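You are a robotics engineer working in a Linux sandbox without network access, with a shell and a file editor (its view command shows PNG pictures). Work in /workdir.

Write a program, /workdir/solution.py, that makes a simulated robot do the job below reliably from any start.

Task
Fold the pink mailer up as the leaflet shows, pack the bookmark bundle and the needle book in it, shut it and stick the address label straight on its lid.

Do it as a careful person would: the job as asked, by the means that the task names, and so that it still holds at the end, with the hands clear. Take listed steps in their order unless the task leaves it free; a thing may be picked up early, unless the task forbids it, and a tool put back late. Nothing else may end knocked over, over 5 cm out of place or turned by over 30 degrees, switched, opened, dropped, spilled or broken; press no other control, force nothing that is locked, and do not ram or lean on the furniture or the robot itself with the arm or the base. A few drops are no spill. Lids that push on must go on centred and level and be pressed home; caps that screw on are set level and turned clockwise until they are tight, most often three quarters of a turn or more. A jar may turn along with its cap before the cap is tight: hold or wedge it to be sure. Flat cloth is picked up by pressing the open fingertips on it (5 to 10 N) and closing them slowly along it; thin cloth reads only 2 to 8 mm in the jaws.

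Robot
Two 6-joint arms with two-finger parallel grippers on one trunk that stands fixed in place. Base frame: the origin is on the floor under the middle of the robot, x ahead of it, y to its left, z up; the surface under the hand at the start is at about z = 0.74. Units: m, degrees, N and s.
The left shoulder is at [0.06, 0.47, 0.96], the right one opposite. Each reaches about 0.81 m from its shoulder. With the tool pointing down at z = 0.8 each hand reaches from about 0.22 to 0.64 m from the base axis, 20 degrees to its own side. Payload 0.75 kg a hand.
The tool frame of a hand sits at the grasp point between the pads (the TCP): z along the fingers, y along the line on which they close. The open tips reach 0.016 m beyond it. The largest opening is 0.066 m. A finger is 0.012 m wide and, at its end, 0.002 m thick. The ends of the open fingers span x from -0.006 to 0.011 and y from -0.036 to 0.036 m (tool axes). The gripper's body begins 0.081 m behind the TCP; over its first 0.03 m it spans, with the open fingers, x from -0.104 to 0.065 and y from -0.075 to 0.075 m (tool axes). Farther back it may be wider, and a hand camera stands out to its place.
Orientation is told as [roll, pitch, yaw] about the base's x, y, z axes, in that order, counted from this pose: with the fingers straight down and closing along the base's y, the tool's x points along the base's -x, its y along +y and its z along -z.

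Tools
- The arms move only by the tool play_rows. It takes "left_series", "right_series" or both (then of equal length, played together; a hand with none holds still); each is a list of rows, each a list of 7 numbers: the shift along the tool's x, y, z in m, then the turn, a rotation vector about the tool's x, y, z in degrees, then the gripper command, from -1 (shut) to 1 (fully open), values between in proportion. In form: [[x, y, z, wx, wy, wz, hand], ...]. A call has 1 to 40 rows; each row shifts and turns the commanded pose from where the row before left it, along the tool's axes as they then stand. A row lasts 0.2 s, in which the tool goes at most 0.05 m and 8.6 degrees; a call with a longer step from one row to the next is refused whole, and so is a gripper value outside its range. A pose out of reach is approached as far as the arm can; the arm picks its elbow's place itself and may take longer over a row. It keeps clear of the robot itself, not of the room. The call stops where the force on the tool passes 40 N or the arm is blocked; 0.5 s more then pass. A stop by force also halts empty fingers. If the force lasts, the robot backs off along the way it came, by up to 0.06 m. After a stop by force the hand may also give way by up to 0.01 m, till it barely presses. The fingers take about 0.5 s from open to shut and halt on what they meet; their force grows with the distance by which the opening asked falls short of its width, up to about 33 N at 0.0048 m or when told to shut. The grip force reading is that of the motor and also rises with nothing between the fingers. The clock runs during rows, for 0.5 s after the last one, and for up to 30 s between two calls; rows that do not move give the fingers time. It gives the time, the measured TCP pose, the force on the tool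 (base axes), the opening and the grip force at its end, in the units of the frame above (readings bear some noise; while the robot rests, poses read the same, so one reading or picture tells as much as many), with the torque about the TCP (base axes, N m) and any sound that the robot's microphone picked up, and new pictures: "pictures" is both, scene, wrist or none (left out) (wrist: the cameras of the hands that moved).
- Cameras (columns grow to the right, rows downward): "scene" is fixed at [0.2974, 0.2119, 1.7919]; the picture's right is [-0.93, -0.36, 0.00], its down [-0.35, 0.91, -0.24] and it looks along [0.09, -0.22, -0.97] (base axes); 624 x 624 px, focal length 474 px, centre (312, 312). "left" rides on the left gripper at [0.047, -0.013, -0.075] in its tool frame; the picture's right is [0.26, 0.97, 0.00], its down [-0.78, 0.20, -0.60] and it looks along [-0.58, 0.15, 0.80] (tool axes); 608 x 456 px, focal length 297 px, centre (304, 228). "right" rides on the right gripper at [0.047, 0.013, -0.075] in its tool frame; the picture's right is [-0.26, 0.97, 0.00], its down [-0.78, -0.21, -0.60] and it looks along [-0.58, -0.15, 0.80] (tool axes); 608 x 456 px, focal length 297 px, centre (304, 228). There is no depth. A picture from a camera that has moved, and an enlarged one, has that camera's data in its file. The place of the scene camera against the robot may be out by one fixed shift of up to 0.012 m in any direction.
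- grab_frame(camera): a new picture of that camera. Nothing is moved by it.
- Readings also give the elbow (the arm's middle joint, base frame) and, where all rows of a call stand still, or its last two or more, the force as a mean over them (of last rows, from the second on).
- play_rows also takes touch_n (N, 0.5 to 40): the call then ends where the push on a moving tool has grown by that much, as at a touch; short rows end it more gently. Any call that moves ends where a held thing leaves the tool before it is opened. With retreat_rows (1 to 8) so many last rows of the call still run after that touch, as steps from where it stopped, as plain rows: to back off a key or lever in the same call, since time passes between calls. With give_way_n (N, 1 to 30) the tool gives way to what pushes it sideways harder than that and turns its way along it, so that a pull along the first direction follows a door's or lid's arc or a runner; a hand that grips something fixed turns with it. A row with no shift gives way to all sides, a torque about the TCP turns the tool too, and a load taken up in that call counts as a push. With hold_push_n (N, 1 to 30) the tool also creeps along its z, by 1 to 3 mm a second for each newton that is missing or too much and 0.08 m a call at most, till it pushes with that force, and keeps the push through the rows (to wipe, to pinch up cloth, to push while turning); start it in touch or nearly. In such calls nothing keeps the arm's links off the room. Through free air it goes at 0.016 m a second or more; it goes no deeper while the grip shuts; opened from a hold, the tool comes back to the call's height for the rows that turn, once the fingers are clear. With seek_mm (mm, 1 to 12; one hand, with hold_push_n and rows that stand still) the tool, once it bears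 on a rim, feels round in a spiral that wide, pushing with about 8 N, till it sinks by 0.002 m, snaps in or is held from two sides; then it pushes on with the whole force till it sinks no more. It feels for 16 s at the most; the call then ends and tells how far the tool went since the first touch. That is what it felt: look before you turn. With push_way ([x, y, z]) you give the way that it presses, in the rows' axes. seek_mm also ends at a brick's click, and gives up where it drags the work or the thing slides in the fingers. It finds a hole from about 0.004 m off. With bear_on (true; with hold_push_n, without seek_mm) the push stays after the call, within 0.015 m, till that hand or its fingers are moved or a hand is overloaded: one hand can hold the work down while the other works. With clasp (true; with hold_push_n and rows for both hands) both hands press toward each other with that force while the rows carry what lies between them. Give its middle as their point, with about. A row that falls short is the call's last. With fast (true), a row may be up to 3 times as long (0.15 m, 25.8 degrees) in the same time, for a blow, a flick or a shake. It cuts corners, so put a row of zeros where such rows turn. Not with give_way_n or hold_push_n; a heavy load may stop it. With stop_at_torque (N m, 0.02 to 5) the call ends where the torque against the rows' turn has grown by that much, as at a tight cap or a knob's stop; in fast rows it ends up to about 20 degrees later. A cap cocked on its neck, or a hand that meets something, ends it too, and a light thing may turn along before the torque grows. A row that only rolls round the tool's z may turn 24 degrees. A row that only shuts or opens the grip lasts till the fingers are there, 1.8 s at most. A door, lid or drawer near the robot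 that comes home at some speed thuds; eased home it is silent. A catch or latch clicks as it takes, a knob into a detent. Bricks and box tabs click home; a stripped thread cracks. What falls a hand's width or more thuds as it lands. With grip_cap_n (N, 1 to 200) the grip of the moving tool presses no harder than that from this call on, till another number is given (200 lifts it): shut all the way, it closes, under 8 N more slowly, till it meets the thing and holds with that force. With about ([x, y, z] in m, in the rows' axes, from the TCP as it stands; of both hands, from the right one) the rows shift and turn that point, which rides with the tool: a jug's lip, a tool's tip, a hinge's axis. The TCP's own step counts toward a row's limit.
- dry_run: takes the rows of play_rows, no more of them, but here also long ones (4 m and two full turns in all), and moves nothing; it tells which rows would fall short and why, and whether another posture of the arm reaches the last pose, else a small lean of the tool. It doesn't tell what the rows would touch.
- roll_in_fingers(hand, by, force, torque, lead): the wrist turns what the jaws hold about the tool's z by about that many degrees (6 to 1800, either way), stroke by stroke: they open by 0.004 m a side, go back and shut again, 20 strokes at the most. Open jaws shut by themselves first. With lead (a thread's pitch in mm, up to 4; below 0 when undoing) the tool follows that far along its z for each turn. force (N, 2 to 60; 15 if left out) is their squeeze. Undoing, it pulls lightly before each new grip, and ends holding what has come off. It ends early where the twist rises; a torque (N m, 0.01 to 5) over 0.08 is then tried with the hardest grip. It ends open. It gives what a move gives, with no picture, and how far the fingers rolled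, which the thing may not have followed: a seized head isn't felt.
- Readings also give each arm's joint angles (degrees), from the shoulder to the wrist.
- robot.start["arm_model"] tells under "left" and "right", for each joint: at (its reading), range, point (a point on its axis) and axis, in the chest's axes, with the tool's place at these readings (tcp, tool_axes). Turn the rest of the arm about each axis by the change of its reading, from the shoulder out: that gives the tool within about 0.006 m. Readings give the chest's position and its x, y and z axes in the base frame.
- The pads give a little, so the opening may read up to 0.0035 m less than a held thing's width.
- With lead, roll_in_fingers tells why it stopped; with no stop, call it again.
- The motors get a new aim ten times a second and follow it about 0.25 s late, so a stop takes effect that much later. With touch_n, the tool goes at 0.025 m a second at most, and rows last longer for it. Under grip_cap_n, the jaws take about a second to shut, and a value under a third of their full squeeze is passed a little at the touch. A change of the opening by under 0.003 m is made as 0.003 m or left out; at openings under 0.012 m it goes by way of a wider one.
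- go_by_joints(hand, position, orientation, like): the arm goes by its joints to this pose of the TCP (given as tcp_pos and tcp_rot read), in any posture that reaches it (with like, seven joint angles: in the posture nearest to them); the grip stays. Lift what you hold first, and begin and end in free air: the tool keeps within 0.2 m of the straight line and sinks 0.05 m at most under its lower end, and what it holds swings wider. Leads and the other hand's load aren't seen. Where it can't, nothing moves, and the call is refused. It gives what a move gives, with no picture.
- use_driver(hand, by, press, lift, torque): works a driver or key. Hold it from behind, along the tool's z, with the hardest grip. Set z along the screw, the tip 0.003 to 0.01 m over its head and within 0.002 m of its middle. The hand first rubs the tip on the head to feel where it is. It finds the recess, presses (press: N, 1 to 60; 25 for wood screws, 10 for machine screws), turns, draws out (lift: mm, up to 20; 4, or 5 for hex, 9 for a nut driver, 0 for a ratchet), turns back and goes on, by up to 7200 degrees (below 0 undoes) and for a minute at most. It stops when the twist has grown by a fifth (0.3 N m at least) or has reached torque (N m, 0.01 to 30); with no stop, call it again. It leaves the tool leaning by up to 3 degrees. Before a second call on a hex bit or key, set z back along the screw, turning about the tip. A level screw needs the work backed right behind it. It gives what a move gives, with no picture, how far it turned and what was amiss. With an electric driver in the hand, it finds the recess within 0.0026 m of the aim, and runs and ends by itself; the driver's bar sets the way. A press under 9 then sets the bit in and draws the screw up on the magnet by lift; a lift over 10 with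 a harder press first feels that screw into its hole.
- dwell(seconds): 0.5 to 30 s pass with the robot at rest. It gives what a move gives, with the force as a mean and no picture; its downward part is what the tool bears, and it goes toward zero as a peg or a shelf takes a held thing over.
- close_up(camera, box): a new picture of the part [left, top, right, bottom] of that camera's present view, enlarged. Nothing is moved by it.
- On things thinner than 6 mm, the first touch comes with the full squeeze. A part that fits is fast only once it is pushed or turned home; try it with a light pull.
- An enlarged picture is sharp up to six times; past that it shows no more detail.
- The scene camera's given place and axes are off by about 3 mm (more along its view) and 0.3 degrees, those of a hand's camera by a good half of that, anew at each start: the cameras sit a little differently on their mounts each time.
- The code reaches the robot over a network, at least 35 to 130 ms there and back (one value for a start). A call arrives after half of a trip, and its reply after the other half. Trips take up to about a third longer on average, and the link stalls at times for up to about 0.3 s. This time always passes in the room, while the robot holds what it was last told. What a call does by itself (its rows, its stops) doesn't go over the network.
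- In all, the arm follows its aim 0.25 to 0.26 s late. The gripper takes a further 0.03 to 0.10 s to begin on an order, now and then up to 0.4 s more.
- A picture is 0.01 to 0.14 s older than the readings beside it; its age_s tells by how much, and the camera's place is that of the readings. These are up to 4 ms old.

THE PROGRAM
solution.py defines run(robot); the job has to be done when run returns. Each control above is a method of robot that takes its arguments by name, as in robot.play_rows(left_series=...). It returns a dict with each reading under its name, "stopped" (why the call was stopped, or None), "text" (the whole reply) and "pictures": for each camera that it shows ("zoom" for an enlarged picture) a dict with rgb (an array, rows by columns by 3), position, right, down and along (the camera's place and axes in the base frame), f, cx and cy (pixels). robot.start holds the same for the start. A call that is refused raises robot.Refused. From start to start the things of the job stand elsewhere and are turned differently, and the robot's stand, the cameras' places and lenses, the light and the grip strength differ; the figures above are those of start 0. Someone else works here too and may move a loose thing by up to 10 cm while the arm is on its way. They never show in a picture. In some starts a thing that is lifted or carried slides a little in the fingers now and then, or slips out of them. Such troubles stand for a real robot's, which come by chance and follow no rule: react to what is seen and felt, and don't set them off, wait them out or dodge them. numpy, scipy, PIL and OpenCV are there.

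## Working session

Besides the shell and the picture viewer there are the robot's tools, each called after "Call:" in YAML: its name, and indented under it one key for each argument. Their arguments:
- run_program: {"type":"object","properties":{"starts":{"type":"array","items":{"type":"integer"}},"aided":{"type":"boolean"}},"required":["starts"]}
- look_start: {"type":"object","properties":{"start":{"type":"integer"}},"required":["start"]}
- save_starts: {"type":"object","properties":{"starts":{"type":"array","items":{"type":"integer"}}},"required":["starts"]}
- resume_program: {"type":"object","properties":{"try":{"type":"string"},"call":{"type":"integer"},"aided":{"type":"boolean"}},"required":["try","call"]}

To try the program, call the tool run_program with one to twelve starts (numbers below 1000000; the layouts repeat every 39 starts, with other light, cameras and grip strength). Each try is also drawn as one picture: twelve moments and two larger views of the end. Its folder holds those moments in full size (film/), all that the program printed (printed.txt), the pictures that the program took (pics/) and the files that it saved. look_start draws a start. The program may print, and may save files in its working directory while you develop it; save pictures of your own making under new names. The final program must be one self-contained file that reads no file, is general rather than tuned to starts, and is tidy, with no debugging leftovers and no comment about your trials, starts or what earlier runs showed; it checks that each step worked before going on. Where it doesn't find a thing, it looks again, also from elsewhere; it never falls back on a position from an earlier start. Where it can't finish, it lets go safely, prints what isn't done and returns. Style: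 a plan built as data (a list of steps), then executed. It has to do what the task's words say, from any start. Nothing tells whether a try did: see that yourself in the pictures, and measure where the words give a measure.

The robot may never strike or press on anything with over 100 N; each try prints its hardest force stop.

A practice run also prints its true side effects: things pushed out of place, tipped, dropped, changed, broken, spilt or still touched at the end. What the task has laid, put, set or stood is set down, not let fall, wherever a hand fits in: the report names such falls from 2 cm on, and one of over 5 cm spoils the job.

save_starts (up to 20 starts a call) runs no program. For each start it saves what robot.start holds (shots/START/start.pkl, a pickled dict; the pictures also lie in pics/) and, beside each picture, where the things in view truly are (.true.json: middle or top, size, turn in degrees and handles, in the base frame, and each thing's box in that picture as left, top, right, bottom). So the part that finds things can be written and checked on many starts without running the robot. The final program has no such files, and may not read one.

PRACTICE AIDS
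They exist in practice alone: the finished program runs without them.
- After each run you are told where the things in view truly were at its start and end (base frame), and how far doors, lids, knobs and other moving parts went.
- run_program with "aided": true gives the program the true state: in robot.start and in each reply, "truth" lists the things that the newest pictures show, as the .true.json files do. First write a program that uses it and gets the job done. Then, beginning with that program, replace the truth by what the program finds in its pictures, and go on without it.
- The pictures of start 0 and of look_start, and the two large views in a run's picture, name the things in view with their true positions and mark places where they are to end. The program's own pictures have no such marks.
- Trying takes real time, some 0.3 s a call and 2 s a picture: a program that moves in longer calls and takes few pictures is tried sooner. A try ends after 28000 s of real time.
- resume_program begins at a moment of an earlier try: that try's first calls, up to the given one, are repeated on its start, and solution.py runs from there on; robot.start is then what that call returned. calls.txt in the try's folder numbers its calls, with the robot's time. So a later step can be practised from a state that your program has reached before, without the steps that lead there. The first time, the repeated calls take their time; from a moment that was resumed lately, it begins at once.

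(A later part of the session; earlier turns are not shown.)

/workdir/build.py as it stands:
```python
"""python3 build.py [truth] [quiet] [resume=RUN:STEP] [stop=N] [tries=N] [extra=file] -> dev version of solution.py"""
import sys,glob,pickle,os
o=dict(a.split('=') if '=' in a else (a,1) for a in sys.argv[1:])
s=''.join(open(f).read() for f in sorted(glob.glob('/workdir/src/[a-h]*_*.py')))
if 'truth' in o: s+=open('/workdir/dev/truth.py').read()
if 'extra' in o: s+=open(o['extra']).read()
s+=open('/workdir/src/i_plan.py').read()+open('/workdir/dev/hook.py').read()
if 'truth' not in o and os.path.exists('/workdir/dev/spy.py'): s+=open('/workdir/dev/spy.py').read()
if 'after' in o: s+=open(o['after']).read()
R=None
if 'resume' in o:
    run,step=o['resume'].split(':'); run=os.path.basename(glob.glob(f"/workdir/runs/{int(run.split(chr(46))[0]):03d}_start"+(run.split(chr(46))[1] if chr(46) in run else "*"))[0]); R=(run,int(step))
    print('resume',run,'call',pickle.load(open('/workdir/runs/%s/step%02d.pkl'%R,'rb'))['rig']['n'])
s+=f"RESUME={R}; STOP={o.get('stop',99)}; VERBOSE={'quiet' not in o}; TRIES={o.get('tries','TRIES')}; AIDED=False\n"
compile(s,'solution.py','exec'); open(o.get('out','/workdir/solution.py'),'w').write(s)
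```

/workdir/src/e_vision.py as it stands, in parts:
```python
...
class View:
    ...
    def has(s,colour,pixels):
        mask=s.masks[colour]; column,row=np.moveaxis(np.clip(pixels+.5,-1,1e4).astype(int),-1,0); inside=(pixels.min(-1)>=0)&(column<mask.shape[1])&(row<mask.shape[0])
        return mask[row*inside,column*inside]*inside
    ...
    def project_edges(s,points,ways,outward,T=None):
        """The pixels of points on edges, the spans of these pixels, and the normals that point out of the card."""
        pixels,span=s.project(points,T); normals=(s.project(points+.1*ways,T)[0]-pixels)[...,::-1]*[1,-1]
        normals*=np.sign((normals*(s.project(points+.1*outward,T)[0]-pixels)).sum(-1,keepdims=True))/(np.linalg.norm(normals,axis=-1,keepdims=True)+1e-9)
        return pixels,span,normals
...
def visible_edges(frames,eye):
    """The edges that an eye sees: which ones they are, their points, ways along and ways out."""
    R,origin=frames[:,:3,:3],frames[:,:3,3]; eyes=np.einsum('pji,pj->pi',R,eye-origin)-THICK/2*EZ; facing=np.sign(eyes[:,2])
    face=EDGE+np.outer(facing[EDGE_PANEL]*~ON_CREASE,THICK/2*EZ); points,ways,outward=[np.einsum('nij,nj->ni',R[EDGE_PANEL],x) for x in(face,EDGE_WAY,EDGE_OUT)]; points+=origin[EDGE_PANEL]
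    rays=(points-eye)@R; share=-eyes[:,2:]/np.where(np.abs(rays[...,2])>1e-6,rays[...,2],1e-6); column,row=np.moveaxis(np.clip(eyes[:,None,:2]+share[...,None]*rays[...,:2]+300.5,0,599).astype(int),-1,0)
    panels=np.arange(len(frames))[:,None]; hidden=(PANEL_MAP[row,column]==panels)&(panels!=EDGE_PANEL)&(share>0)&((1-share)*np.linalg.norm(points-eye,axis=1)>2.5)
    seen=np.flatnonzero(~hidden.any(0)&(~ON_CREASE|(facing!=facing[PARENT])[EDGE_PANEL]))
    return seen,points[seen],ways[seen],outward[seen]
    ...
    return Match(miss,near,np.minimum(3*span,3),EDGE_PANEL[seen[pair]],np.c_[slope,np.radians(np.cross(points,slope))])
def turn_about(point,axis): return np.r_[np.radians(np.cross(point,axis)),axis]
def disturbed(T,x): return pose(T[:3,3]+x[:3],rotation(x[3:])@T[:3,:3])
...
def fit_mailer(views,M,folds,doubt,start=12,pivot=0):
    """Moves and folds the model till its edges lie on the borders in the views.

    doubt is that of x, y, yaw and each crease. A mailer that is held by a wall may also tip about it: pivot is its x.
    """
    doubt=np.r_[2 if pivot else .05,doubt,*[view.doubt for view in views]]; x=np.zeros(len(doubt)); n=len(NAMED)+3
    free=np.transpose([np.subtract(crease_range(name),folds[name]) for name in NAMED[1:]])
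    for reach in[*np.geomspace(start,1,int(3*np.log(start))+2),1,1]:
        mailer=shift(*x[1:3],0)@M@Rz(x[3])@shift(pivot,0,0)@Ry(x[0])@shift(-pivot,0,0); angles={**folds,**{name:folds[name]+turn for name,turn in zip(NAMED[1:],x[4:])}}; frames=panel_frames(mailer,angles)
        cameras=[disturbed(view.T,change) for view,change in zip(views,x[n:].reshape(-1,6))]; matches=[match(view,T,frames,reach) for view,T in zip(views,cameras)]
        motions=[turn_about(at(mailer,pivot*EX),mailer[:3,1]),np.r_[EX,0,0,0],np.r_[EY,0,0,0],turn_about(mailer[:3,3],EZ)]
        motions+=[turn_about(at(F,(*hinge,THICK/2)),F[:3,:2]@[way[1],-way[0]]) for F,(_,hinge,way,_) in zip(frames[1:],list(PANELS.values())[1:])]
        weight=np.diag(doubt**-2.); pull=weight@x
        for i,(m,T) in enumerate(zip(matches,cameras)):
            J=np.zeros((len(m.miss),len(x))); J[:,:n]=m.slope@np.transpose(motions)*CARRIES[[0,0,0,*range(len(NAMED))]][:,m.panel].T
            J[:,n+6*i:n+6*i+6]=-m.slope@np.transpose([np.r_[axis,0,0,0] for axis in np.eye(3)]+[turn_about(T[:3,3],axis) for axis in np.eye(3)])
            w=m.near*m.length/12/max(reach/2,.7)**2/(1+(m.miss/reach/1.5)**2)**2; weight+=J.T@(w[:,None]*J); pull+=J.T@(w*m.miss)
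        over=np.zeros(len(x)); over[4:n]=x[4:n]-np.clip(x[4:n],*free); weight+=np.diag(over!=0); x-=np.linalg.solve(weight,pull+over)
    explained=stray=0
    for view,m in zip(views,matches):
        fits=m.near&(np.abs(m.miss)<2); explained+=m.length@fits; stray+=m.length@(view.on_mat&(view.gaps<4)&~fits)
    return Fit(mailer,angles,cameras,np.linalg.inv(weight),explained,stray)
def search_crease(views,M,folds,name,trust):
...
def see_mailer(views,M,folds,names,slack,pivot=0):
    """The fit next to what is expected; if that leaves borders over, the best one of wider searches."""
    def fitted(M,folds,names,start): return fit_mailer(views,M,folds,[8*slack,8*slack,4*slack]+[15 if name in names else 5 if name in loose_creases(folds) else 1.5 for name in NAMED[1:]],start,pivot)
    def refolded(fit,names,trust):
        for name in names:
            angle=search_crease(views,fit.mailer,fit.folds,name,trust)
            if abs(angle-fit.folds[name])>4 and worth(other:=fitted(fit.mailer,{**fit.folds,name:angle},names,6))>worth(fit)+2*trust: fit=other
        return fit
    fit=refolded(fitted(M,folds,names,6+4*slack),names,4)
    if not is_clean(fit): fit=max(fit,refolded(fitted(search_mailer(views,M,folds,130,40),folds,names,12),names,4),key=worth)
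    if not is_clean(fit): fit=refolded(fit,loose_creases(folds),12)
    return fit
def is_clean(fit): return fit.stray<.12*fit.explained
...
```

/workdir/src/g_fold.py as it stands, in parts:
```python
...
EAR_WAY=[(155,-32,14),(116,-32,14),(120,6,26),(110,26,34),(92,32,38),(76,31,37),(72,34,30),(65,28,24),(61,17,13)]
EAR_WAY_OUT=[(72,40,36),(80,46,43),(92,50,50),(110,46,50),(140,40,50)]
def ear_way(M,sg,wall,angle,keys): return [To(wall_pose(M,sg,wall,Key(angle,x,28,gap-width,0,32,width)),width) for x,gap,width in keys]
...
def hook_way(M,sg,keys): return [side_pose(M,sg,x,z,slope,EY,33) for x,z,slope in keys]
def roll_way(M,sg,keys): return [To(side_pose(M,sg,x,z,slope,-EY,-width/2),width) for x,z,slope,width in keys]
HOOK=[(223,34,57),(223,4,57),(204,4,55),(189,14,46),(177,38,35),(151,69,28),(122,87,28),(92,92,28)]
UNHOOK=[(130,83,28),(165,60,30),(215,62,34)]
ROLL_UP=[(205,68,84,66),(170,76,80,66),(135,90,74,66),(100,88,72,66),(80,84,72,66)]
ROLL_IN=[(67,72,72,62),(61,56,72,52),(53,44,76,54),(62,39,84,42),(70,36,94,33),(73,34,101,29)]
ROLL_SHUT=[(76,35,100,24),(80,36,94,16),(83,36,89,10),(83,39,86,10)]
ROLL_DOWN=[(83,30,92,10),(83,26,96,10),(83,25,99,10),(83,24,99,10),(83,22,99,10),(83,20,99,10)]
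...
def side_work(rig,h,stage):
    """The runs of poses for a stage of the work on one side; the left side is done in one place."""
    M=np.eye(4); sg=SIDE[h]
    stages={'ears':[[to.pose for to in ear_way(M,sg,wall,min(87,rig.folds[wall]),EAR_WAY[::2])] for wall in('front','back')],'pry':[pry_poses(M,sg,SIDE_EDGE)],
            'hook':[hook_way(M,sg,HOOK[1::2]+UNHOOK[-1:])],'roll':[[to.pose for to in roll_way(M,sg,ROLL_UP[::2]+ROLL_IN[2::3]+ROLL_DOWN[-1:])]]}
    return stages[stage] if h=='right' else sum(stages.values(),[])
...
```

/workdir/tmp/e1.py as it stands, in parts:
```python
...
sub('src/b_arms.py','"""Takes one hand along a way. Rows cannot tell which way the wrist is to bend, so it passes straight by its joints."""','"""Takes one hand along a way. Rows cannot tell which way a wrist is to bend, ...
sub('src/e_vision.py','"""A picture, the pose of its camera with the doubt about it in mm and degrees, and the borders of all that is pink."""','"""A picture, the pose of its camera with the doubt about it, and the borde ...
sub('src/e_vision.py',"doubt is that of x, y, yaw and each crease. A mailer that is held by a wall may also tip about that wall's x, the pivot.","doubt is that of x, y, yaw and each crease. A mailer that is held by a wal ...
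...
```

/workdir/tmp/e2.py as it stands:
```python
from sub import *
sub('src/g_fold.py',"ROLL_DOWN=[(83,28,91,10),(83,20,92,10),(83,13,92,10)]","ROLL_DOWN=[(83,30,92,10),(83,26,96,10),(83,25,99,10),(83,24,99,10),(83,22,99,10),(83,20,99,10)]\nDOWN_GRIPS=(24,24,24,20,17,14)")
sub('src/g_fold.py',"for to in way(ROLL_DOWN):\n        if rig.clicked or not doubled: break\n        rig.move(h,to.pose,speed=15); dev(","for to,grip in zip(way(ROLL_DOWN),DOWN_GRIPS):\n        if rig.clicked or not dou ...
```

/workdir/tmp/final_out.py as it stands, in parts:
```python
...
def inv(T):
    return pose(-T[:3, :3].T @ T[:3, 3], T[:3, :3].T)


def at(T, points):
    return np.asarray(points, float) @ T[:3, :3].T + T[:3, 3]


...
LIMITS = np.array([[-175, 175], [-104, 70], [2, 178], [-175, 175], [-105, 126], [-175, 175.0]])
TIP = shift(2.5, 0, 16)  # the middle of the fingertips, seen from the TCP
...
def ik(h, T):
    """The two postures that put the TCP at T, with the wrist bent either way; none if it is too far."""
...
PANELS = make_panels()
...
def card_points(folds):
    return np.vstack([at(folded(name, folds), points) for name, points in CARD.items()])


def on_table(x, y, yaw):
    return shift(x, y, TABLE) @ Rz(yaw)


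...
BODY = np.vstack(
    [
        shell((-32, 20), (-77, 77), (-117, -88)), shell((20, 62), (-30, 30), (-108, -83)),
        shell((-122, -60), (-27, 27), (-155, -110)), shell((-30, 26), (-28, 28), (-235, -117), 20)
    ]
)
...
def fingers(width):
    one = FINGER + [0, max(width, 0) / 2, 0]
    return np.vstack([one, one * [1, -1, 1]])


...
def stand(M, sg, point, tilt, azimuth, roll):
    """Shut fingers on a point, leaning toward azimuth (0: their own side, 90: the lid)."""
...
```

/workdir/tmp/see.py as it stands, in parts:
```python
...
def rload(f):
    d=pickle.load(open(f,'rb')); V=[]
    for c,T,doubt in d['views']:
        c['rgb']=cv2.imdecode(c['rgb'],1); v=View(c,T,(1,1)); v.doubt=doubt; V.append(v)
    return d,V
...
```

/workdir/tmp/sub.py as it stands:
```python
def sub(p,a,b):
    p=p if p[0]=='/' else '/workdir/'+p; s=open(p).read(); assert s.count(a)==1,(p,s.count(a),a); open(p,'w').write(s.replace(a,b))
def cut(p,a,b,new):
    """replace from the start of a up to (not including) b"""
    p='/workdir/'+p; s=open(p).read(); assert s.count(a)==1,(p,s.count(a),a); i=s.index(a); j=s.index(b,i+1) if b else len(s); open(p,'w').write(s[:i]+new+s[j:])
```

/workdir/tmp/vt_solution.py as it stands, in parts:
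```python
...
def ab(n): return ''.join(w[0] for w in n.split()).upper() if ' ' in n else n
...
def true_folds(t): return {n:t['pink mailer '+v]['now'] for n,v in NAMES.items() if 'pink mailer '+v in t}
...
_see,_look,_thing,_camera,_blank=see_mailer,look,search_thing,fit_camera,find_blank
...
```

```bash
cd /workdir && awk '$1>=392 && $1<=402' runs/080_start46/log.txt | cut -c1-170; awk '$1>=509 && $1<=545' runs/080_start46/log.txt | cut -c1-170; sed -n '392,396p' runs/080_start46/calls.txt | cut -c1-300
```

```text
392 593 down 8.4 False lag[ -2  -3 -23] F[-7 -7 31]
393 594 stop: stopped in row 2 (left hand): the force on the tool passed its limit at 40 N (the readings
393 594 TROUBLE a hand was stopped
398 599 look (1.9,3.6,-1.4) err(-3.0,2.9,-0.1) 1061/15 LO=91/90(e90,s1) LT=90/76(e90,s1) LI=90/103(e90,s1)
398 599 == 9 fold the right front ear in
401 599 look (0.0,0.6,-0.1) err(-3.0,3.5,-0.1) 1045/15 front=81/84(e83,s0) back=87/999(e83,s1) LT=90/76(e90,s1) LI=90/103(e90,s1) RFE=-14/-13(e-14,s1)
509 761 stop: stopped in row 3 (right hand): the force on the tool passed its limit at 40 N (the reading
509 761 TROUBLE a hand was stopped
514 767 look (1.0,-0.3,0.1) err(-2.0,2.0,-0.7) 1043/36 RO=55/52(e90,s1) RT=89/53(e90,s4) RI=89/64(e90,s4)
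514 767 NOT DONE roll the right side in and lock it
517 767 look (-0.4,0.2,0.0) err(-2.4,2.1,-0.7) 1029/34 RT=91/53(e90,s5) RI=90/64(e90,s5)
524 777 look (0.4,-0.7,-0.1) err(-2.0,1.4,-0.8) 1077/40 RI=90/64(e90,s5)
526 781 pinch side wall 8.4
530 782 look (-0.4,1.8,-0.2) err(-3.4,3.0,-0.0) 855/31
535 789 look (-0.5,-1.3,-0.2) err(-2.9,1.8,-0.2) 743/13 RT=91/53(e90,s5)
537 795 roll lag[-3 -1  1] F[ 7 -5  3]
538 796 roll lag[-1 -2 -2] F[12 -6  9]
539 797 roll lag[ 3 -3 -9] F[12 -7 15]
540 798 roll lag[ 11  -2 -12] F[ 6 -3 14]
541 799 roll lag[ 17  -2 -18] F[10 -5 18]
542 801 roll lag[ 16  -2 -17] F[ 2 -3 18]
543 802 shut 43.2 lag[ 15  -2 -17] F[-12   2  24]
544 804 shut 31.9 lag[ 11  -3 -19] F[-5  1 17]
545 806 shut 26.7 lag[ 10  -3 -20] F[-4  0 17]
392 593.1 s play_rows
393 594.1 s play_rows
394 597.1 s play_rows
395 598.7 s play_rows
396 598.8 s close_up
```

```bash
cd /workdir && grep -hE 'label|in hand|again|packed|dab' runs/080_start{1,10,15,28,36,50,65}/log.txt | grep -v '== ' | cut -c1-100 | awk '{$2="";print}' | head -150; grep -l 'NOT DONE shut' runs/080_*/log.txt
```

```text
715  again bookmark bundle 0.8 2 1
725  in hand 0.7 -0.4
730  packed 0.82 [67. 28.]
739  again needle book 1.0 2 1
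749  in hand 1.0 1.8
754  packed 0.89 [39. 29.]
797  label plan 16 0 -1 50
800  thing label err(1.5,7.7,0.3) z815 0
800  again label 0.98 2 0
802  label pinch 0.0
813  thing label err(1.8,6.4,-1.9) z859 47
813  label held 0.57 (-2.4,-2.5,-0.4)
821  dab -2 (44, 35, 90)
844  thing label err(1.9,4.7,1.8) z801 3
844  label on 1.0 (1.5,5.9,-1.9)
844  dab 16 (20, 15, 90)
864  thing label err(1.9,4.7,1.4) z800 3
864  label on 1.0 (0.9,6.0,-2.3)
650  again bookmark bundle 0.85 1 0
660  in hand 0.75 0.3
665  packed 0.85 [68. 27.]
675  again needle book 1.0 3 0
685  in hand 1.0 0.0
690  packed 0.86 [39. 30.]
735  label plan 16 -20 1 50
740  thing label err(-0.0,-1.8,0.9) z815 0
740  again label 0.6 4 2
742  label pinch 0.0
753  thing label err(-0.3,-4.9,-2.3) z868 46
753  label held 0.9 (0.0,-5.5,-0.0)
761  dab -1 (44, 35, 0)
785  thing label err(-2.9,-2.9,1.0) z800 3
785  label on 1.0 (-3.5,7.0,-1.6)
785  dab 16 (20, 15, 90)
805  thing label err(-1.8,-2.8,0.5) z800 3
805  label on 1.0 (-3.3,7.2,-1.9)
697  again bookmark bundle 0.84 3 0
707  in hand 0.6 1.3
712  packed 0.86 [67. 29.]
723  again needle book 0.95 3 1
733  in hand 0.98 -0.2
738  packed 0.75 [39. 29.]
798  label plan 16 20 1 50
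801  thing label err(4.1,-5.5,-0.4) z815 0
801  again label 0.62 3 0
803  label pinch 0.0
814  thing label err(2.7,2.7,-4.2) z863 47
814  label held 0.6 (-1.2,2.9,-0.9)
822  dab 6 (44, 35, 90)
845  thing label err(3.9,1.3,-0.7) z800 3
845  label on 0.98 (0.7,3.0,-1.0)
845  dab 16 (20, 15, 90)
864  thing label err(3.7,1.1,-0.7) z800 3
864  label on 0.92 (0.7,2.8,-1.1)
665  again bookmark bundle 0.79 1 0
675  in hand 0.76 -0.8
680  packed 0.84 [68. 25.]
689  again needle book 0.98 2 0
699  in hand 0.95 0.7
704  packed 0.93 [40. 30.]
746  label plan 16 0 -1 55
749  thing label err(-0.6,-2.3,0.3) z815 0
749  again label 0.98 2 1
751  label pinch 0.0
761  thing label err(-1.5,-2.9,-2.8) z862 46
761  label held 0.68 (2.2,-4.9,1.7)
769  dab -1 (44, 15, 0)
791  thing label err(0.0,-2.0,-0.2) z801 3
791  label on 1.0 (2.5,7.9,-1.9)
791  dab 16 (20, 15, 90)
810  thing label err(0.0,-1.8,-0.3) z800 3
810  label on 1.0 (2.5,8.0,-2.1)
672  again bookmark bundle 0.81 2 0
682  in hand 0.61 1.3
687  packed 0.84 [66. 27.]
697  again needle book 1.0 1 0
707  in hand 1.0 0.7
712  packed 0.84 [38. 30.]
753  label plan 16 0 1 65
758  thing label err(4.3,-6.3,-0.9) z815 0
758  again label 0.57 3 0
760  label pinch 0.0
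770  thing label err(2.1,1.2,-6.0) z863 46
770  label held 0.65 (-2.0,-0.2,-2.6)
778  dab 1 (44, 35, 90)
802  thing label err(3.1,0.1,-1.3) z800 3
802  label on 1.0 (3.0,3.9,0.4)
802  dab 16 (20, 15, 90)
821  thing label err(3.4,-0.3,-1.2) z800 3
821  label on 1.0 (3.2,3.8,0.5)
657  again bookmark bundle 0.83 1 0
667  in hand 0.75 -0.0
672  packed 0.83 [67. 27.]
681  again needle book 1.0 0 0
691  in hand 1.0 -1.3
696  packed 0.82 [40. 30.]
740  label plan 16 -20 1 50
745  thing label err(7.0,-14.1,-0.4) z815 0
745  again label 0.45 4 1
747  label pinch 0.0
758  thing label err(2.9,-9.0,-3.7) z863 46
758  label held 0.75 (-3.0,-0.5,0.4)
766  dab 1 (44, 35, 90)
790  thing label err(3.4,-8.0,-1.0) z800 3
790  label on 1.0 (-0.1,4.2,-1.3)
790  dab 16 (20, 15, 90)
810  thing label err(2.6,-7.3,-1.0) z800 3
810  label on 1.0 (-0.6,4.6,-1.3)
722  again bookmark bundle 0.82 1 0
732  in hand 0.76 1.8
737  packed 0.86 [69. 25.]
746  again needle book 1.0 4 1
756  in hand 0.75 1.1
761  packed 0.89 [39. 30.]
801  label plan 16 0 1 50
806  thing label err(6.1,-2.2,-0.3) z815 0
806  again label 0.48 3 0
808  label pinch 0.0
819  thing label err(4.5,-3.4,-1.1) z867 46
819  label held 0.65 (-3.7,-8.2,2.5)
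827  dab -3 (28, 35, 0)
852  thing label err(5.4,-0.8,0.2) z801 3
852  label on 1.0 (-0.4,9.1,-2.5)
852  dab 16 (20, 15, 90)
871  thing label err(5.6,-1.0,0.0) z800 3
871  label on 1.0 (0.1,9.0,-2.7)
runs/080_start15/log.txt
```

```bash
cd /workdir && cat tmp/see.py | head -30; awk '$1>=738 && $1<=790' runs/080_start15/log.txt | cut -c1-150
```

```text
"""python3 tmp/see.py RUN.START height cols calls... : recorded views (new format), with the fit drawn if -f"""
from vt import *
def rload(f):
    d=pickle.load(open(f,'rb')); V=[]
    for c,T,doubt in d['views']:
        c['rgb']=cv2.imdecode(c['rgb'],1); v=View(c,T,(1,1)); v.doubt=doubt; V.append(v)
    return d,V
def rdir(a): return glob.glob(f'/workdir/runs/{int(a.split(".")[0]):03d}_start{a.split(".")[1]}')[0]
if __name__=='__main__':
    A=[a for a in sys.argv[1:] if a!='-f']; R=rdir(A[0]); h=int(A[1]); cols=int(A[2]); rows=[]
    for n in A[3:]:
        f=min(glob.glob(R+'/rec_*'),key=lambda f:abs(int(f.split('rec_')[1][:4])-int(n))); d,V=rload(f)
        if '-f' in sys.argv and d['kind']=='look':
            fit=see_mailer(V,*d['args']); tf=true_folds(d['truth']); print(f[-13:],round(fit.explained),round(fit.stray),*[f'{ab(k)}={fit.folds[k]:.0f}/{v:.0f}' for k,v in tf.items() if abs(fit.folds[k]-v)>4]); r=draw(V,dict(pictures={i:v.picture for i,v in enumerate(V)}),fit,h)
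        else:
            r=np.hstack([cv2.resize(v.picture['rgb'][...,::-1],None,fx=h/v.picture['rgb'].shape[0],fy=h/v.picture['rgb'].shape[0],interpolation=cv2.INTER_AREA) for v in V])
        r=np.pad(r,((0,0),(0,4*h),(0,0)))[:,:int(3.7*h)].copy(); cv2.putText(r,f.split('rec_')[1][:-4],(4,16),0,.55,(0,255,255),2); rows.append(r)
    while len(rows)%cols: rows.append(rows[0]*0)
    cv2.imwrite('/workdir/tmp/sheet.png',np.vstack([np.hstack(rows[i:i+cols]) for i in range(0,len(rows),cols)]))
738 1039 thing needle book err(-4.1,1.6,179.9) z767 0
738 1039 packed 0.75 [39. 29.]
738 1039 == 19 shut the lid
741 1039 look (0.8,-2.2,-0.0) err(2.9,2.3,-0.1) 979/21 lid=-34/-33(e-34,s2) tuck=72/999(e71,s1)
746 1049 look (0.3,0.5,0.1) err(3.2,2.8,-0.1) 1169/10 lid=-33/-33(e-34,s1) tuck=70/70(e72,s1)
750 1055 lid (0, 90) lag[2 0 3] F[2 2 2]
753 1061 lid (35, 95) lag[2 2 3] F[11  6 -1]
756 1061 look (-0.6,-1.5,0.4) err(3.1,3.2,-0.7) 893/2
759 1066 lid (57, 113) lag[1 2 1] F[0 0 6]
762 1066 look (-1.4,-1.7,0.6) err(1.9,2.4,-0.1) 783/2
764 1068 lid (69, 112) lag[0 1 1] F[-1  0  9]
765 1070 home 74 lag[ 1 -6 -2] F[ 5  2 11]
766 1072 home 80 lag[ 4 -7 -3] F[-1  2 13]
767 1073 home 86 lag[ 5 -8  0] F[ 1  3 11]
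768 1075 home 91 lag[ 5 -8  0] F[-1  1 11]
772 1077 look (-4.1,-18.8,1.1) err(2.0,3.2,0.1) 963/99 lid=57/90(e91,s0) tuck=105/90(e89,s1)
772 1077 NOT DONE shut the lid
775 1077 look (-0.2,0.2,0.0) err(1.8,3.4,0.1) 972/99 lid=57/90(e57,s0) tuck=106/90(e105,s1)
780 1081 look (0.4,-1.0,-0.0) err(2.2,2.4,0.1) 956/72 lid=57/90(e57,s1) tuck=106/90(e106,s1)
784 1086 lid (69, 112) lag[ 1 -1  0] F[-3  1 14]
785 1087 home 74 lag[ 0  0 -3] F[-3 -2 16]
786 1090 home 80 lag[3 0 1] F[-1  1 11]
787 1091 home 86 lag[ 6 -9  2] F[-1  3 12]
788 1092 home 91 lag[  7 -13   1] F[-2  3 14]
```

```bash
cd /workdir/tmp && python3 see.py 80.15 330 1 772 -f && cat vt.py | head -30
```

```text
0772_look.pkl 963 99 lid=57/90 tuck=105/90
import sys,os; os.environ['OMP_NUM_THREADS']=os.environ['OPENBLAS_NUM_THREADS']='1'; sys.path.insert(0,'/workdir/tmp'); from rec import load
import glob,pickle,numpy as np,subprocess,time,cv2
cv2.setNumThreads(1); np.set_printoptions(suppress=True,linewidth=170,precision=1)
subprocess.run(['python3','/workdir/build.py','out=/workdir/tmp/vt_solution.py']+([] if os.path.exists('/workdir/dev/spy.py') else ['truth']))
G={}; exec(compile(open('/workdir/tmp/vt_solution.py').read(),'/workdir/tmp/vt_solution.py','exec'),G); globals().update({k:v for k,v in G.items() if k[0]!='_'})
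def rec(f):
    d=load(f); rig=restore(None,d); rig.scene['rgb']=np.zeros((624,624,3),'u1'); return rig,d
def views_of(rig,d): return [scene_view(rig,c) if n=='scene' else hand_view(rig.arm[n],c) for n,c in d['pictures'].items()]
def tstate(rig):
    """true pose (refined from the panels' middles) and angles"""
    t=rig.fresh; f=true_folds(t)
    if 'pink mailer' not in t: return None,f
    M=true_mailer(t)
    for a,b in(('left outer wall','right outer wall'),('left front ear','right front ear')):
        a,b=t.get('pink mailer '+a),t.get('pink mailer '+b)
        if a and b and abs(a['now']-b['now'])<1:
            v=np.subtract(b['centre'],a['centre']); return on_table(M[0,3],M[1,3],(yaw_of(M)+2*atan2d(v[1],v[0]))/3),f
    return M,f
def draw(views,d,fit,h=456):
    out=[]; frames=panel_frames(fit.mailer,fit.folds)
    for v,c,T in zip(views,d['pictures'].values(),fit.cameras):
        im=(c['rgb'][...,::-1]*.7).astype('u1').copy(); seen,P,W,O=visible_edges(frames,T[:3,3]); u,s=v.project(P,T); m=match(v,T,frames,1)
        for p in u[(s>0)&(np.abs(u).max(1)<1e4)]: cv2.circle(im,tuple(p.round().astype(int).tolist()),1,(255,255,0),-1)
        for p,ok,g in zip(v.pixels,m.near&(np.abs(m.miss)<2),v.on_mat&(v.gaps<4)): cv2.circle(im,tuple(p.round().astype(int).tolist()),1,(0,255,255) if ok else (0,0,255) if g else (255,0,0),-1)
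        out.append(cv2.resize(im,None,fx=h/im.shape[0],fy=h/im.shape[0],interpolation=cv2.INTER_AREA))
    out=np.hstack(out); return np.pad(out,((0,0),(0,max(0,4*h-out.shape[1])),(0,0)))[:,:4*h]
def scene_cal(run):
    f=f'/workdir/tmp/cal_{run}.pkl'
    if not os.path.exists(f):
        rig,d=rec(glob.glob(f'/workdir/runs/{run}/rec_*_things.pkl')[0]); v=View(d['pictures']['scene'],rig.scene_pose,(8,.4))
```

View /workdir/tmp/sheet.png

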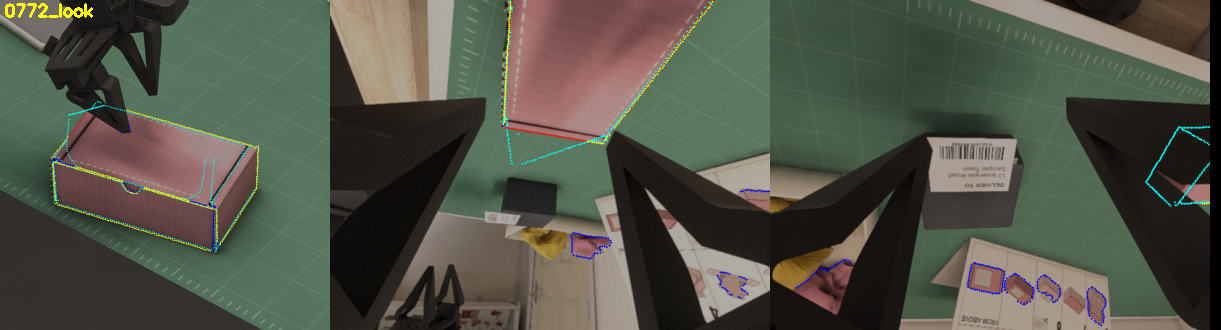

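```bash
cd /workdir && cat > tmp/e3.py <<'EOF'
from sub import *
sub('src/e_vision.py',"""    explained=stray=0
    for view,m in zip(views,matches):
        fits=m.near&(np.abs(m.miss)<2); explained+=m.length@fits; stray+=m.length@(view.on_mat&(view.gaps<4)&~fits)
""","""    explained=stray=0
    for view,m,T in zip(views,matches,cameras):
        fits=m.near&(np.abs(m.miss)<2); explained+=m.length@fits; stray+=m.length@(view.on_mat&(view.gaps<4)&~fits)+length_on_mat(view,T,frames)
""")
sub('src/e_vision.py',"def turn_about(",'''def length_on_mat(view,T,frames):
    """How much of the model's edges lies where the view shows only the bare mat."""
    pixels,span,normals=view.project_edges(*visible_edges(frames,T[:3,3])[1:],T); across=normals*(2+3/np.maximum(span,.1))[:,None]
    return 2.5*view.has('mat',pixels+np.multiply.outer([-1,0,1],across)).all(0).sum()
def turn_about(''')
sub('src/e_vision.py',"fit=refolded(fitted(M,folds,names,6+4*slack),names,4)","fit=refolded(fitted(M,folds,names,6+4*min(slack,3)),names,4)")
EOF
cd tmp && cp ../src/e_vision.py e_vision_old.py && python3 e3.py && cat > x1.py <<'EOF'
"""python3 x1.py part nparts glob : refit recorded looks, print the bad ones"""
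from see import *
F=sorted(f for g in sys.argv[3:] for f in glob.glob(f'/workdir/runs/{g}/rec_*_look.pkl'))[int(sys.argv[1])::int(sys.argv[2])]; out=[]; t0=time.time()
for f in F:
    d,V=rload(f); fit=see_mailer(V,*d['args']); tf=true_folds(d['truth']); names=d['args'][2]
    e=max([abs(fit.folds[k]-tf[k]) for k in names if k in tf]+[0]); out.append((e,fit.stray/max(fit.explained,1)))
    if e>7 or not is_clean(fit): print(f[14:],d['step'][:20],round(fit.explained),round(fit.stray),*[f'{ab(k)}={fit.folds[k]:.0f}/{v:.0f}{"*"*(k in names)}' for k,v in tf.items() if abs(fit.folds[k]-v)>7],flush=True)
out=np.array(out); print(len(F),'err',np.percentile(out[:,0],[50,90,99]),'stray%',100*np.percentile(out[:,1],[50,90,99]),'time',time.time()-t0)
EOF
python3 see.py 80.15 330 1 772 775 780 -f; (python3 x1.py 0 2 '080_*' > x1a.txt & sleep 3; python3 x1.py 1 2 '080_*' > x1b.txt; wait); cat x1a.txt x1b.txt | sort
```

```text
0772_look.pkl 978 0
0775_look.pkl 996 4 lid=80/90 tuck=130/90
0780_look.pkl 949 0 lid=82/90 tuck=130/90
080_start1/rec_0336_look.pkl fold the left back e 1173 20 LBE=65/32*
080_start10/rec_0360_look.pkl raise the left side 953 144
080_start10/rec_0521_look.pkl fold the right wing  849 7 RW=-10/-0*
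080_start15/rec_0527_look.pkl raise the right side 1223 20 RI=22/13*
080_start15/rec_0775_look.pkl shut the lid 996 4 lid=80/90* tuck=130/90*
080_start15/rec_0780_look.pkl shut the lid 949 0 lid=82/90* tuck=130/90*
080_start46/rec_0490_look.pkl raise the right side 1070 19 RO=96/36* RI=98/14*
466 err [0.  1.4 5.1] stray% [1.7 3.5 8.7] time 87.0497658252716
466 err [0.  1.5 6.4] stray% [1.8 3.7 8. ] time 87.39640140533447
```

```bash
cd /workdir/tmp && grep -E '^490 ' ../runs/080_start46/log.txt; grep -E '^336 ' ../runs/080_start1/log.txt; python3 see.py 80.46 300 1 490 -f; cp sheet.png s1.png; python3 see.py 80.1 300 1 336 -f; cp sheet.png s2.png; python3 see.py 80.10 300 1 360 -f; python3 -c "
import cv2,numpy as np
cv2.imwrite('sheet.png',np.vstack([cv2.imread(f) for f in('s1.png','s2.png','sheet.png')]))"
```

```text
490 732 look (-1.1,1.1,0.4) err(-3.2,1.6,0.1) 1081/13 RO=38/36(e44,s15) RI=5/14(e14,s15)
490 732 == 12 roll the right side in and lock it
336 478 look (-3.8,-23.9,15.0) err(3.5,6.3,0.2) 1173/20 LBE=65/32(e94,s3)
336 478 TROUBLE the mailer has moved
0490_look.pkl 1070 19 RO=96/36 RI=98/14 LT=90/84 LI=90/97
0336_look.pkl 1173 20 LBE=65/32
0360_look.pkl 953 144 LO=31/37
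```

View /workdir/tmp/sheet.png

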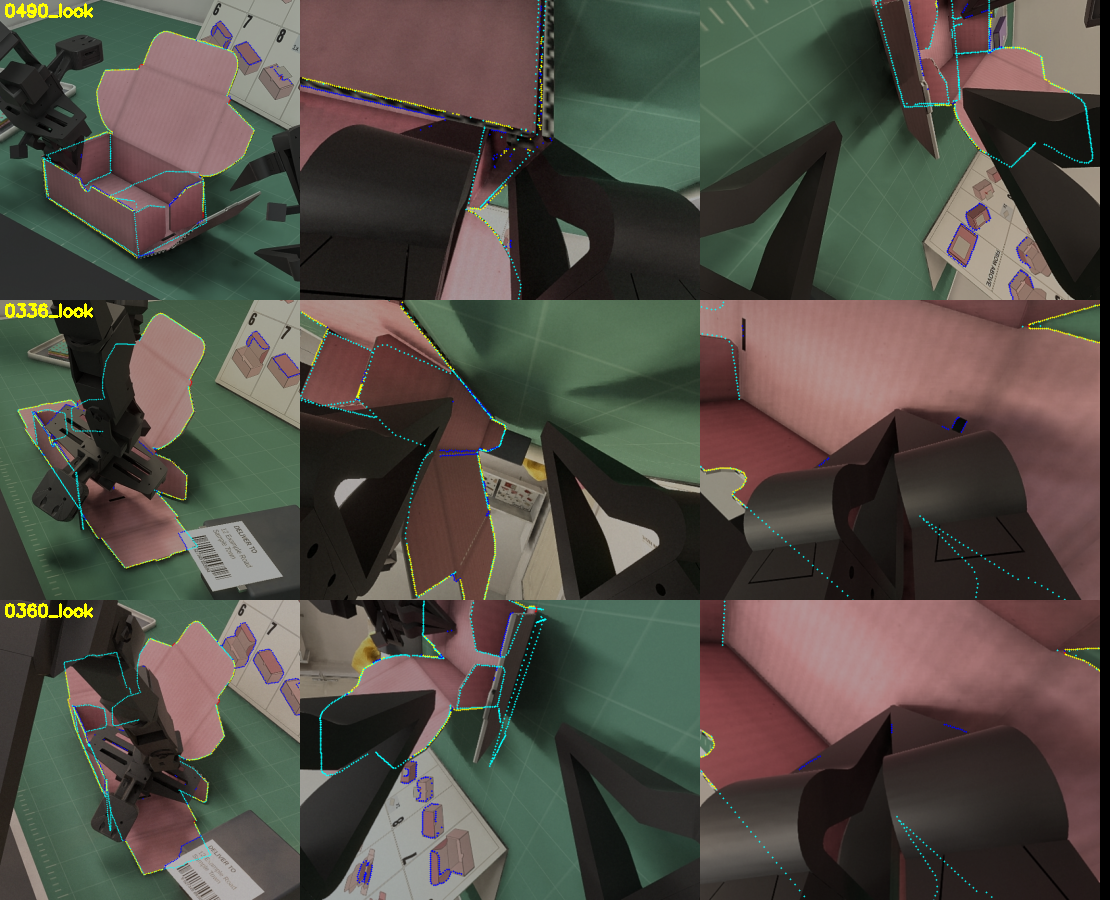

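```bash
cd /workdir/tmp && for w in 0 1; do sed -i "s/return [0-9.]*\*view.has('mat',pixels+np/return $w*view.has('mat',pixels+np/" ../src/e_vision.py; echo w=$w; python3 see.py 80.15 330 1 772 775 780 -f; python3 see.py 80.46 300 1 490 -f; python3 see.py 80.10 300 1 360 521 -f; done
```

```text
w=0
0772_look.pkl 978 0
0775_look.pkl 972 99 lid=57/90 tuck=106/90
0780_look.pkl 956 72 lid=57/90 tuck=106/90
0490_look.pkl 1081 13 RI=5/14 LT=90/84 LI=90/97
0360_look.pkl 953 22 LO=30/37
0521_look.pkl 849 7 RW=-10/-0 LI=90/94
w=1
0772_look.pkl 978 0
0775_look.pkl 996 4 lid=80/90 tuck=130/90
0780_look.pkl 956 99 lid=57/90 tuck=106/90
0490_look.pkl 1070 19 RO=96/36 RI=98/14 LT=90/84 LI=90/97
0360_look.pkl 953 73 LO=30/37
0521_look.pkl 849 7 RW=-10/-0 LI=90/94
```

```bash
cd /workdir && python3 - <<'EOF'
import sys; sys.path.insert(0,'tmp')
from sub import *
sub('src/e_vision.py',"    for view,m,T in zip(views,matches,cameras):\n        fits=m.near&(np.abs(m.miss)<2); explained+=m.length@fits; stray+=m.length@(view.on_mat&(view.gaps<4)&~fits)+length_on_mat(view,T,frames)","    for view,m in zip(views,matches):\n        fits=m.near&(np.abs(m.miss)<2); explained+=m.length@fits; stray+=m.length@(view.on_mat&(view.gaps<4)&~fits)")
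cut('src/e_vision.py',"def length_on_mat(","def turn_about(","")
sub('src/g_fold.py',"UNHOOK=[(130,83,28),(165,60,30),(215,62,34)]","UNHOOK=[(130,83,28),(165,60,30),(215,62,34),(215,110,60)]")
sub('src/g_fold.py',"HOOK[1::2]+UNHOOK[-1:]","HOOK[1::2]+UNHOOK[-2:]")
EOF
diff tmp/e_vision_old.py src/e_vision.py | cut -c1-150; for d in runs/080_*; do echo $d; awk '/== 5 /{p=1} /== 7 /{p=0} p' $d/log.txt | grep -E ' (hold|squeezed|TROUBLE|place|look.*L[FB]E=.*e94)' | cut -c1-90; done
```

```text
156c156
<     fit=refolded(fitted(M,folds,names,6+4*slack),names,4)
---
>     fit=refolded(fitted(M,folds,names,6+4*min(slack,3)),names,4)
runs/080_start1
252 356 place 9 [355. -90.] -100
252 356 tight place 9
265 380 hold left lag[0 1 0] F[5 5 6]
271 387 hold right lag[-1  0 -1] F[-4  3 10]
277 393 place 9 [355. -90.] -100
285 409 hold left lag[1 1 0] F[-5 -6 13]
291 416 hold right lag[ 1 -1 -1] F[-6  4  7]
304 435 hold right lag[ 0 -1  0] F[ 3 -2 19]
316 454 squeezed 11.5 lag[2 1 3] F[ 3  5 -6]
320 457 look (-0.3,2.0,-1.1) err(0.8,7.7,0.2) 1010/17 LFE=94/96(e94,s3)
332 475 squeezed 12.6 lag[ 19 -16   1] F[-10  -8   4]
336 478 look (-3.8,-23.9,15.0) err(3.5,6.3,0.2) 1173/20 LBE=65/32(e94,s3)
336 478 TROUBLE the mailer has moved
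344 483 place 11 [340. -90.] -100
353 506 hold left lag[-1  0  0] F[ 1  0 11]
361 516 hold right lag[0 1 3] F[-2  5  6]
367 522 place 11 [340. -90.] -100
376 540 hold left lag[2 1 0] F[1 2 5]
383 548 hold right lag[-1  0  3] F[-4 14  8]
396 570 hold right lag[-1 -1  0] F[-1  1  9]
408 588 squeezed 13.9 lag[ 11 -10   5] F[-7 -4  3]
412 592 look (0.9,1.5,-1.0) err(1.1,7.4,0.1) 1113/14 LBE=92/86(e94,s14)
runs/080_start10
266 399 place 20 [370. -30.] -90
278 423 hold left lag[1 1 0] F[-2 -2  7]
285 432 hold right lag[-2  1  2] F[-9  4  7]
298 454 hold right lag[0 0 2] F[-3  3 13]
312 475 squeezed 11.2 lag[4 1 4] F[ 3  4 -8]
316 478 look (1.4,1.9,-1.2) err(-1.7,-2.8,0.4) 1141/23 LFE=96/95(e94,s3)
330 499 squeezed 11.6 lag[ 6 -6 -2] F[-6 -6  4]
334 502 look (0.8,0.8,-0.5) err(-2.0,-2.3,0.7) 1056/18 LBE=93/93(e94,s15)
runs/080_start15
324 467 place 20 [370. -60.] -90
336 488 hold left lag[1 2 1] F[-1 -1  5]
343 497 hold right lag[-3  1  2] F[1 0 9]
356 517 hold right lag[0 0 0] F[-1 -1 15]
371 539 squeezed 12.2 lag[2 0 2] F[ 3  4 -8]
375 542 look (1.9,2.0,-1.4) err(3.4,2.4,-0.2) 1398/11 LFE=95/94(e94,s2)
387 560 squeezed 11.5 lag[ 6 -6  1] F[-7 -8  5]
391 563 look (0.5,0.5,-0.3) err(2.8,2.7,-0.5) 1246/11 LBE=91/93(e94,s1)
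runs/080_start28
283 405 place 20 [370. -30.] -90
296 428 hold left lag[3 2 2] F[2 4 7]
302 435 hold right lag[-1  0  1] F[-4  3 10]
315 455 hold right lag[1 0 0] F[-2  2 14]
329 475 squeezed 11.6 lag[2 1 4] F[ 2  4 -7]
333 479 look (1.4,1.7,-1.3) err(-0.6,-1.6,0.6) 1450/14 LFE=98/95(e94,s1)
345 497 squeezed 11.2 lag[ 3 -3  1] F[-4 -7  5]
349 500 look (0.1,-0.4,0.3) err(-0.6,-1.0,-0.2) 1385/23 LBE=98/98(e94,s1)
runs/080_start36
287 407 place 15 [370. -10.] -100
299 431 hold left lag[0 0 0] F[-2 -5  9]
306 440 hold right lag[-1  0  0] F[-3  1  8]
322 465 hold right lag[0 1 0] F[-7  5  9]
336 486 squeezed 13.2 lag[1 2 3] F[-1 -1 -1]
340 490 look (0.5,-0.3,-0.6) err(2.8,-0.2,-1.5) 1191/27 LFE=88/88(e94,s1)
352 507 squeezed 12.0 lag[ 3 -4  1] F[ -5 -10   4]
356 510 look (0.1,-0.4,-0.0) err(3.0,0.7,-0.5) 1116/19 LBE=95/95(e94,s1)
runs/080_start46
284 422 place 20 [385. -60.] -90
295 445 hold left lag[2 1 2] F[-4 -7 13]
301 453 hold right lag[-2 -1  1] F[ 1 -2 10]
314 475 hold right lag[0 0 1] F[-4  4  9]
329 498 squeezed 11.3 lag[1 0 2] F[ 3  5 -6]
333 501 look (2.9,1.2,-2.3) err(-2.9,0.6,-0.3) 1223/10 LFE=96/94(e94,s5)
345 521 squeezed 13.3 lag[ 3 -3  1] F[-5 -8  4]
349 524 look (0.3,0.9,0.0) err(-2.4,1.2,-0.4) 1066/20 LBE=88/89(e94,s1)
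runs/080_start50
287 411 place 19 [370. -70.] -90
299 434 hold left lag[1 1 0] F[-1  0  6]
305 440 hold right lag[0 2 2] F[-1  0  7]
319 463 hold right lag[-1 -2  2] F[-1 -1 15]
331 483 squeezed 12.8 lag[ 1 -1  1] F[ 1  3 -4]
335 486 look (1.3,3.0,-1.9) err(4.8,-7.5,-0.3) 1594/29 LFE=86/93(e94,s1)
347 504 squeezed 12.5 lag[10 -7  4] F[-8 -9  5]
351 507 look (1.4,1.3,-0.8) err(5.3,-7.3,-0.1) 1554/23 LBE=89/89(e94,s1)
runs/080_start65
297 444 hold right lag[-2  0  1] F[-3  3 14]
309 463 squeezed 11.9 lag[ 4 -1  5] F[ 1  2 -6]
313 467 look (1.5,2.5,-1.5) err(5.1,1.8,0.3) 1066/13 LFE=94/95(e94,s2)
316 467 TROUBLE the left hand cannot reach [538.  97. 764.]
326 469 place 20 [370. -40.] -90
336 491 hold left lag[ 2  1 -1] F[-4 -7 10]
342 498 hold right lag[0 0 1] F[-1  0  8]
355 519 hold right lag[-1  1  1] F[-1  1 16]
367 537 squeezed 11.4 lag[ 4 -5  3] F[-5 -7  5]
371 540 look (0.4,0.3,0.1) err(4.8,0.6,-0.1) 1103/39 LBE=99/95(e94,s8)
```

```bash
cd /workdir/tmp && cat > x2.py <<'EOF'
from vt import *
M=np.eye(4)
class R: folds=dict(dict.fromkeys(PANELS,0),front=85,back=85,lid=-30)
def body(T,w): return at(T,np.vstack([fingers(w),BODY]))
roll=roll_way(M,-1,ROLL_UP+ROLL_IN+ROLL_SHUT+ROLL_DOWN); hook=hook_way(M,-1,HOOK+UNHOOK); ears=sum([ear_way(M,-1,w,85,EAR_WAY+EAR_WAY_OUT) for w in('front','back')],[])
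for ear in(0,-25):
  card=card_points(dict(R.folds,**{'R front ear':ear,'R back ear':ear})); card=cKDTree(card[card[:,2]>12])
  for x in(55,40,25,10,0):
    P=body(stand(M,1,(x,-4,3),32,-5,-140),0); t=cKDTree(P)
    print(x,'card',card.query(P)[0].min().round(),'roll',[int(t.query(body(to.pose,to.width))[0].min()) for to in roll[3:14]],'hook',min(int(t.query(body(T,66))[0].min()) for T in hook),'ears',min(int(t.query(body(to.pose,to.width))[0].min()) for to in ears))
EOF
python3 x2.py
```

```text
55 card 11.0 roll [139, 119, 105, 92, 74, 62, 48, 37, 39, 49, 57] hook 111 ears 115
40 card 10.0 roll [124, 104, 90, 79, 61, 48, 33, 22, 25, 34, 43] hook 97 ears 101
25 card 5.0 roll [110, 89, 75, 67, 48, 35, 19, 9, 11, 20, 29] hook 84 ears 87
10 card 2.0 roll [95, 74, 60, 53, 36, 23, 8, 2, 4, 8, 17] hook 71 ears 73
0 card 3.0 roll [85, 65, 51, 43, 28, 15, 4, 2, 2, 5, 9] hook 63 ears 64
55 card 12.0 roll [139, 119, 105, 92, 74, 62, 48, 37, 39, 49, 57] hook 111 ears 115
40 card 10.0 roll [124, 104, 90, 79, 61, 48, 33, 22, 25, 34, 43] hook 97 ears 101
25 card 7.0 roll [110, 89, 75, 67, 48, 35, 19, 9, 11, 20, 29] hook 84 ears 87
10 card 2.0 roll [95, 74, 60, 53, 36, 23, 8, 2, 4, 8, 17] hook 71 ears 73
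0 card 3.0 roll [85, 65, 51, 43, 28, 15, 4, 2, 2, 5, 9] hook 63 ears 64
```

```bash
cd /workdir/tmp && cat >> x2.py <<'EOF'
print()
card=np.vstack([card_points(dict(R.folds,lid=l,front=f,back=b,**{'R front ear':-15,'R back ear':-15})) for l in(-40,-20) for f,b in((80,80),(92,92))]); card=cKDTree(card[card[:,2]>12])
out=[]
for tilt in(12,20,28):
  for az in(-40,-25,-10):
    for roll in(-90,-110,-130,-150,180):
      spot=((0,-6,3),tilt,az,roll); P=body(stand(M,1,*spot),0); t=cKDTree(P); sp=[]
      for x,y,yaw in[(370,-30,-90),(355,-90,-100),(385,-60,-90),(370,-70,-90),(340,-90,-100),(370,30,-90),(370,-10,-100)]:
        q=np.array(ik('right',stand(on_table(x,y,yaw),1,*spot)@inv(TIP))); sp.append(np.min([np.minimum(q-LIMITS[:,0],LIMITS[:,1]-q).min(1),np.abs(q[:,4])-10,(q[:,2]-25)/2],0).max())
      out.append((card.query(P)[0].min().round(),min(int(t.query(body(to.pose,to.width))[0].min()) for to in ears),round(min(sp)),spot))
for o in sorted(out)[::-1][:14]: print(o)
EOF
python3 x2.py | tail -14
```

```text
(np.float64(8.0), 39, 17, ((0, -6, 3), 12, -25, -110))
(np.float64(7.0), 54, 8, ((0, -6, 3), 20, -25, -130))
(np.float64(7.0), 36, 17, ((0, -6, 3), 12, -40, -130))
(np.float64(6.0), 42, 8, ((0, -6, 3), 12, -25, -150))
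(np.float64(6.0), 39, 18, ((0, -6, 3), 12, -25, -130))
(np.float64(6.0), 36, 18, ((0, -6, 3), 12, -40, -150))
(np.float64(6.0), 32, 17, ((0, -6, 3), 12, -40, -110))
(np.float64(5.0), 62, 1, ((0, -6, 3), 28, -10, -130))
(np.float64(5.0), 53, 10, ((0, -6, 3), 20, -10, -90))
(np.float64(5.0), 53, -1, ((0, -6, 3), 28, -40, 180))
(np.float64(5.0), 44, -2, ((0, -6, 3), 12, -40, 180))
(np.float64(4.0), 61, -5, ((0, -6, 3), 28, -25, -130))
(np.float64(4.0), 59, -5, ((0, -6, 3), 28, -25, -150))
(np.float64(4.0), 58, 1, ((0, -6, 3), 28, -10, -90))
```

```bash
cd /workdir/tmp && sed -i 's/for tilt in(12,20,28)/for tilt in(0,8,16,24)/; s/for az in(-40,-25,-10)/for az in(-90,-65,-40,-15)/; s/for roll in(-90,-110,-130,-150,180)/for roll in range(-180,180,20)/; s/spot=((0,-6,3)/spot=((0,-10,3)/; s/for o in sorted(out)/for o in sorted(o for o in out if o[1]>20 and o[2]>8)/' x2.py && python3 x2.py | tail -14
```

```text
(np.float64(9.0), 33, 15, ((0, -10, 3), 8, -15, -100))
(np.float64(8.0), 30, 15, ((0, -10, 3), 8, -40, -140))
(np.float64(8.0), 25, 14, ((0, -10, 3), 8, -65, -160))
(np.float64(7.0), 49, 15, ((0, -10, 3), 16, -15, -120))
(np.float64(7.0), 29, 15, ((0, -10, 3), 8, -40, -120))
(np.float64(6.0), 30, 18, ((0, -10, 3), 16, -65, -180))
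(np.float64(5.0), 47, 15, ((0, -10, 3), 16, -15, -80))
(np.float64(5.0), 39, 16, ((0, -10, 3), 16, -40, -120))
(np.float64(5.0), 39, 15, ((0, -10, 3), 24, -65, 60))
(np.float64(5.0), 33, 17, ((0, -10, 3), 16, -65, 160))
(np.float64(5.0), 31, 15, ((0, -10, 3), 8, -15, -80))
(np.float64(5.0), 31, 15, ((0, -10, 3), 8, -40, -160))
(np.float64(5.0), 29, 14, ((0, -10, 3), 8, -65, 80))
(np.float64(5.0), 26, 12, ((0, -10, 3), 8, -90, 80))
```

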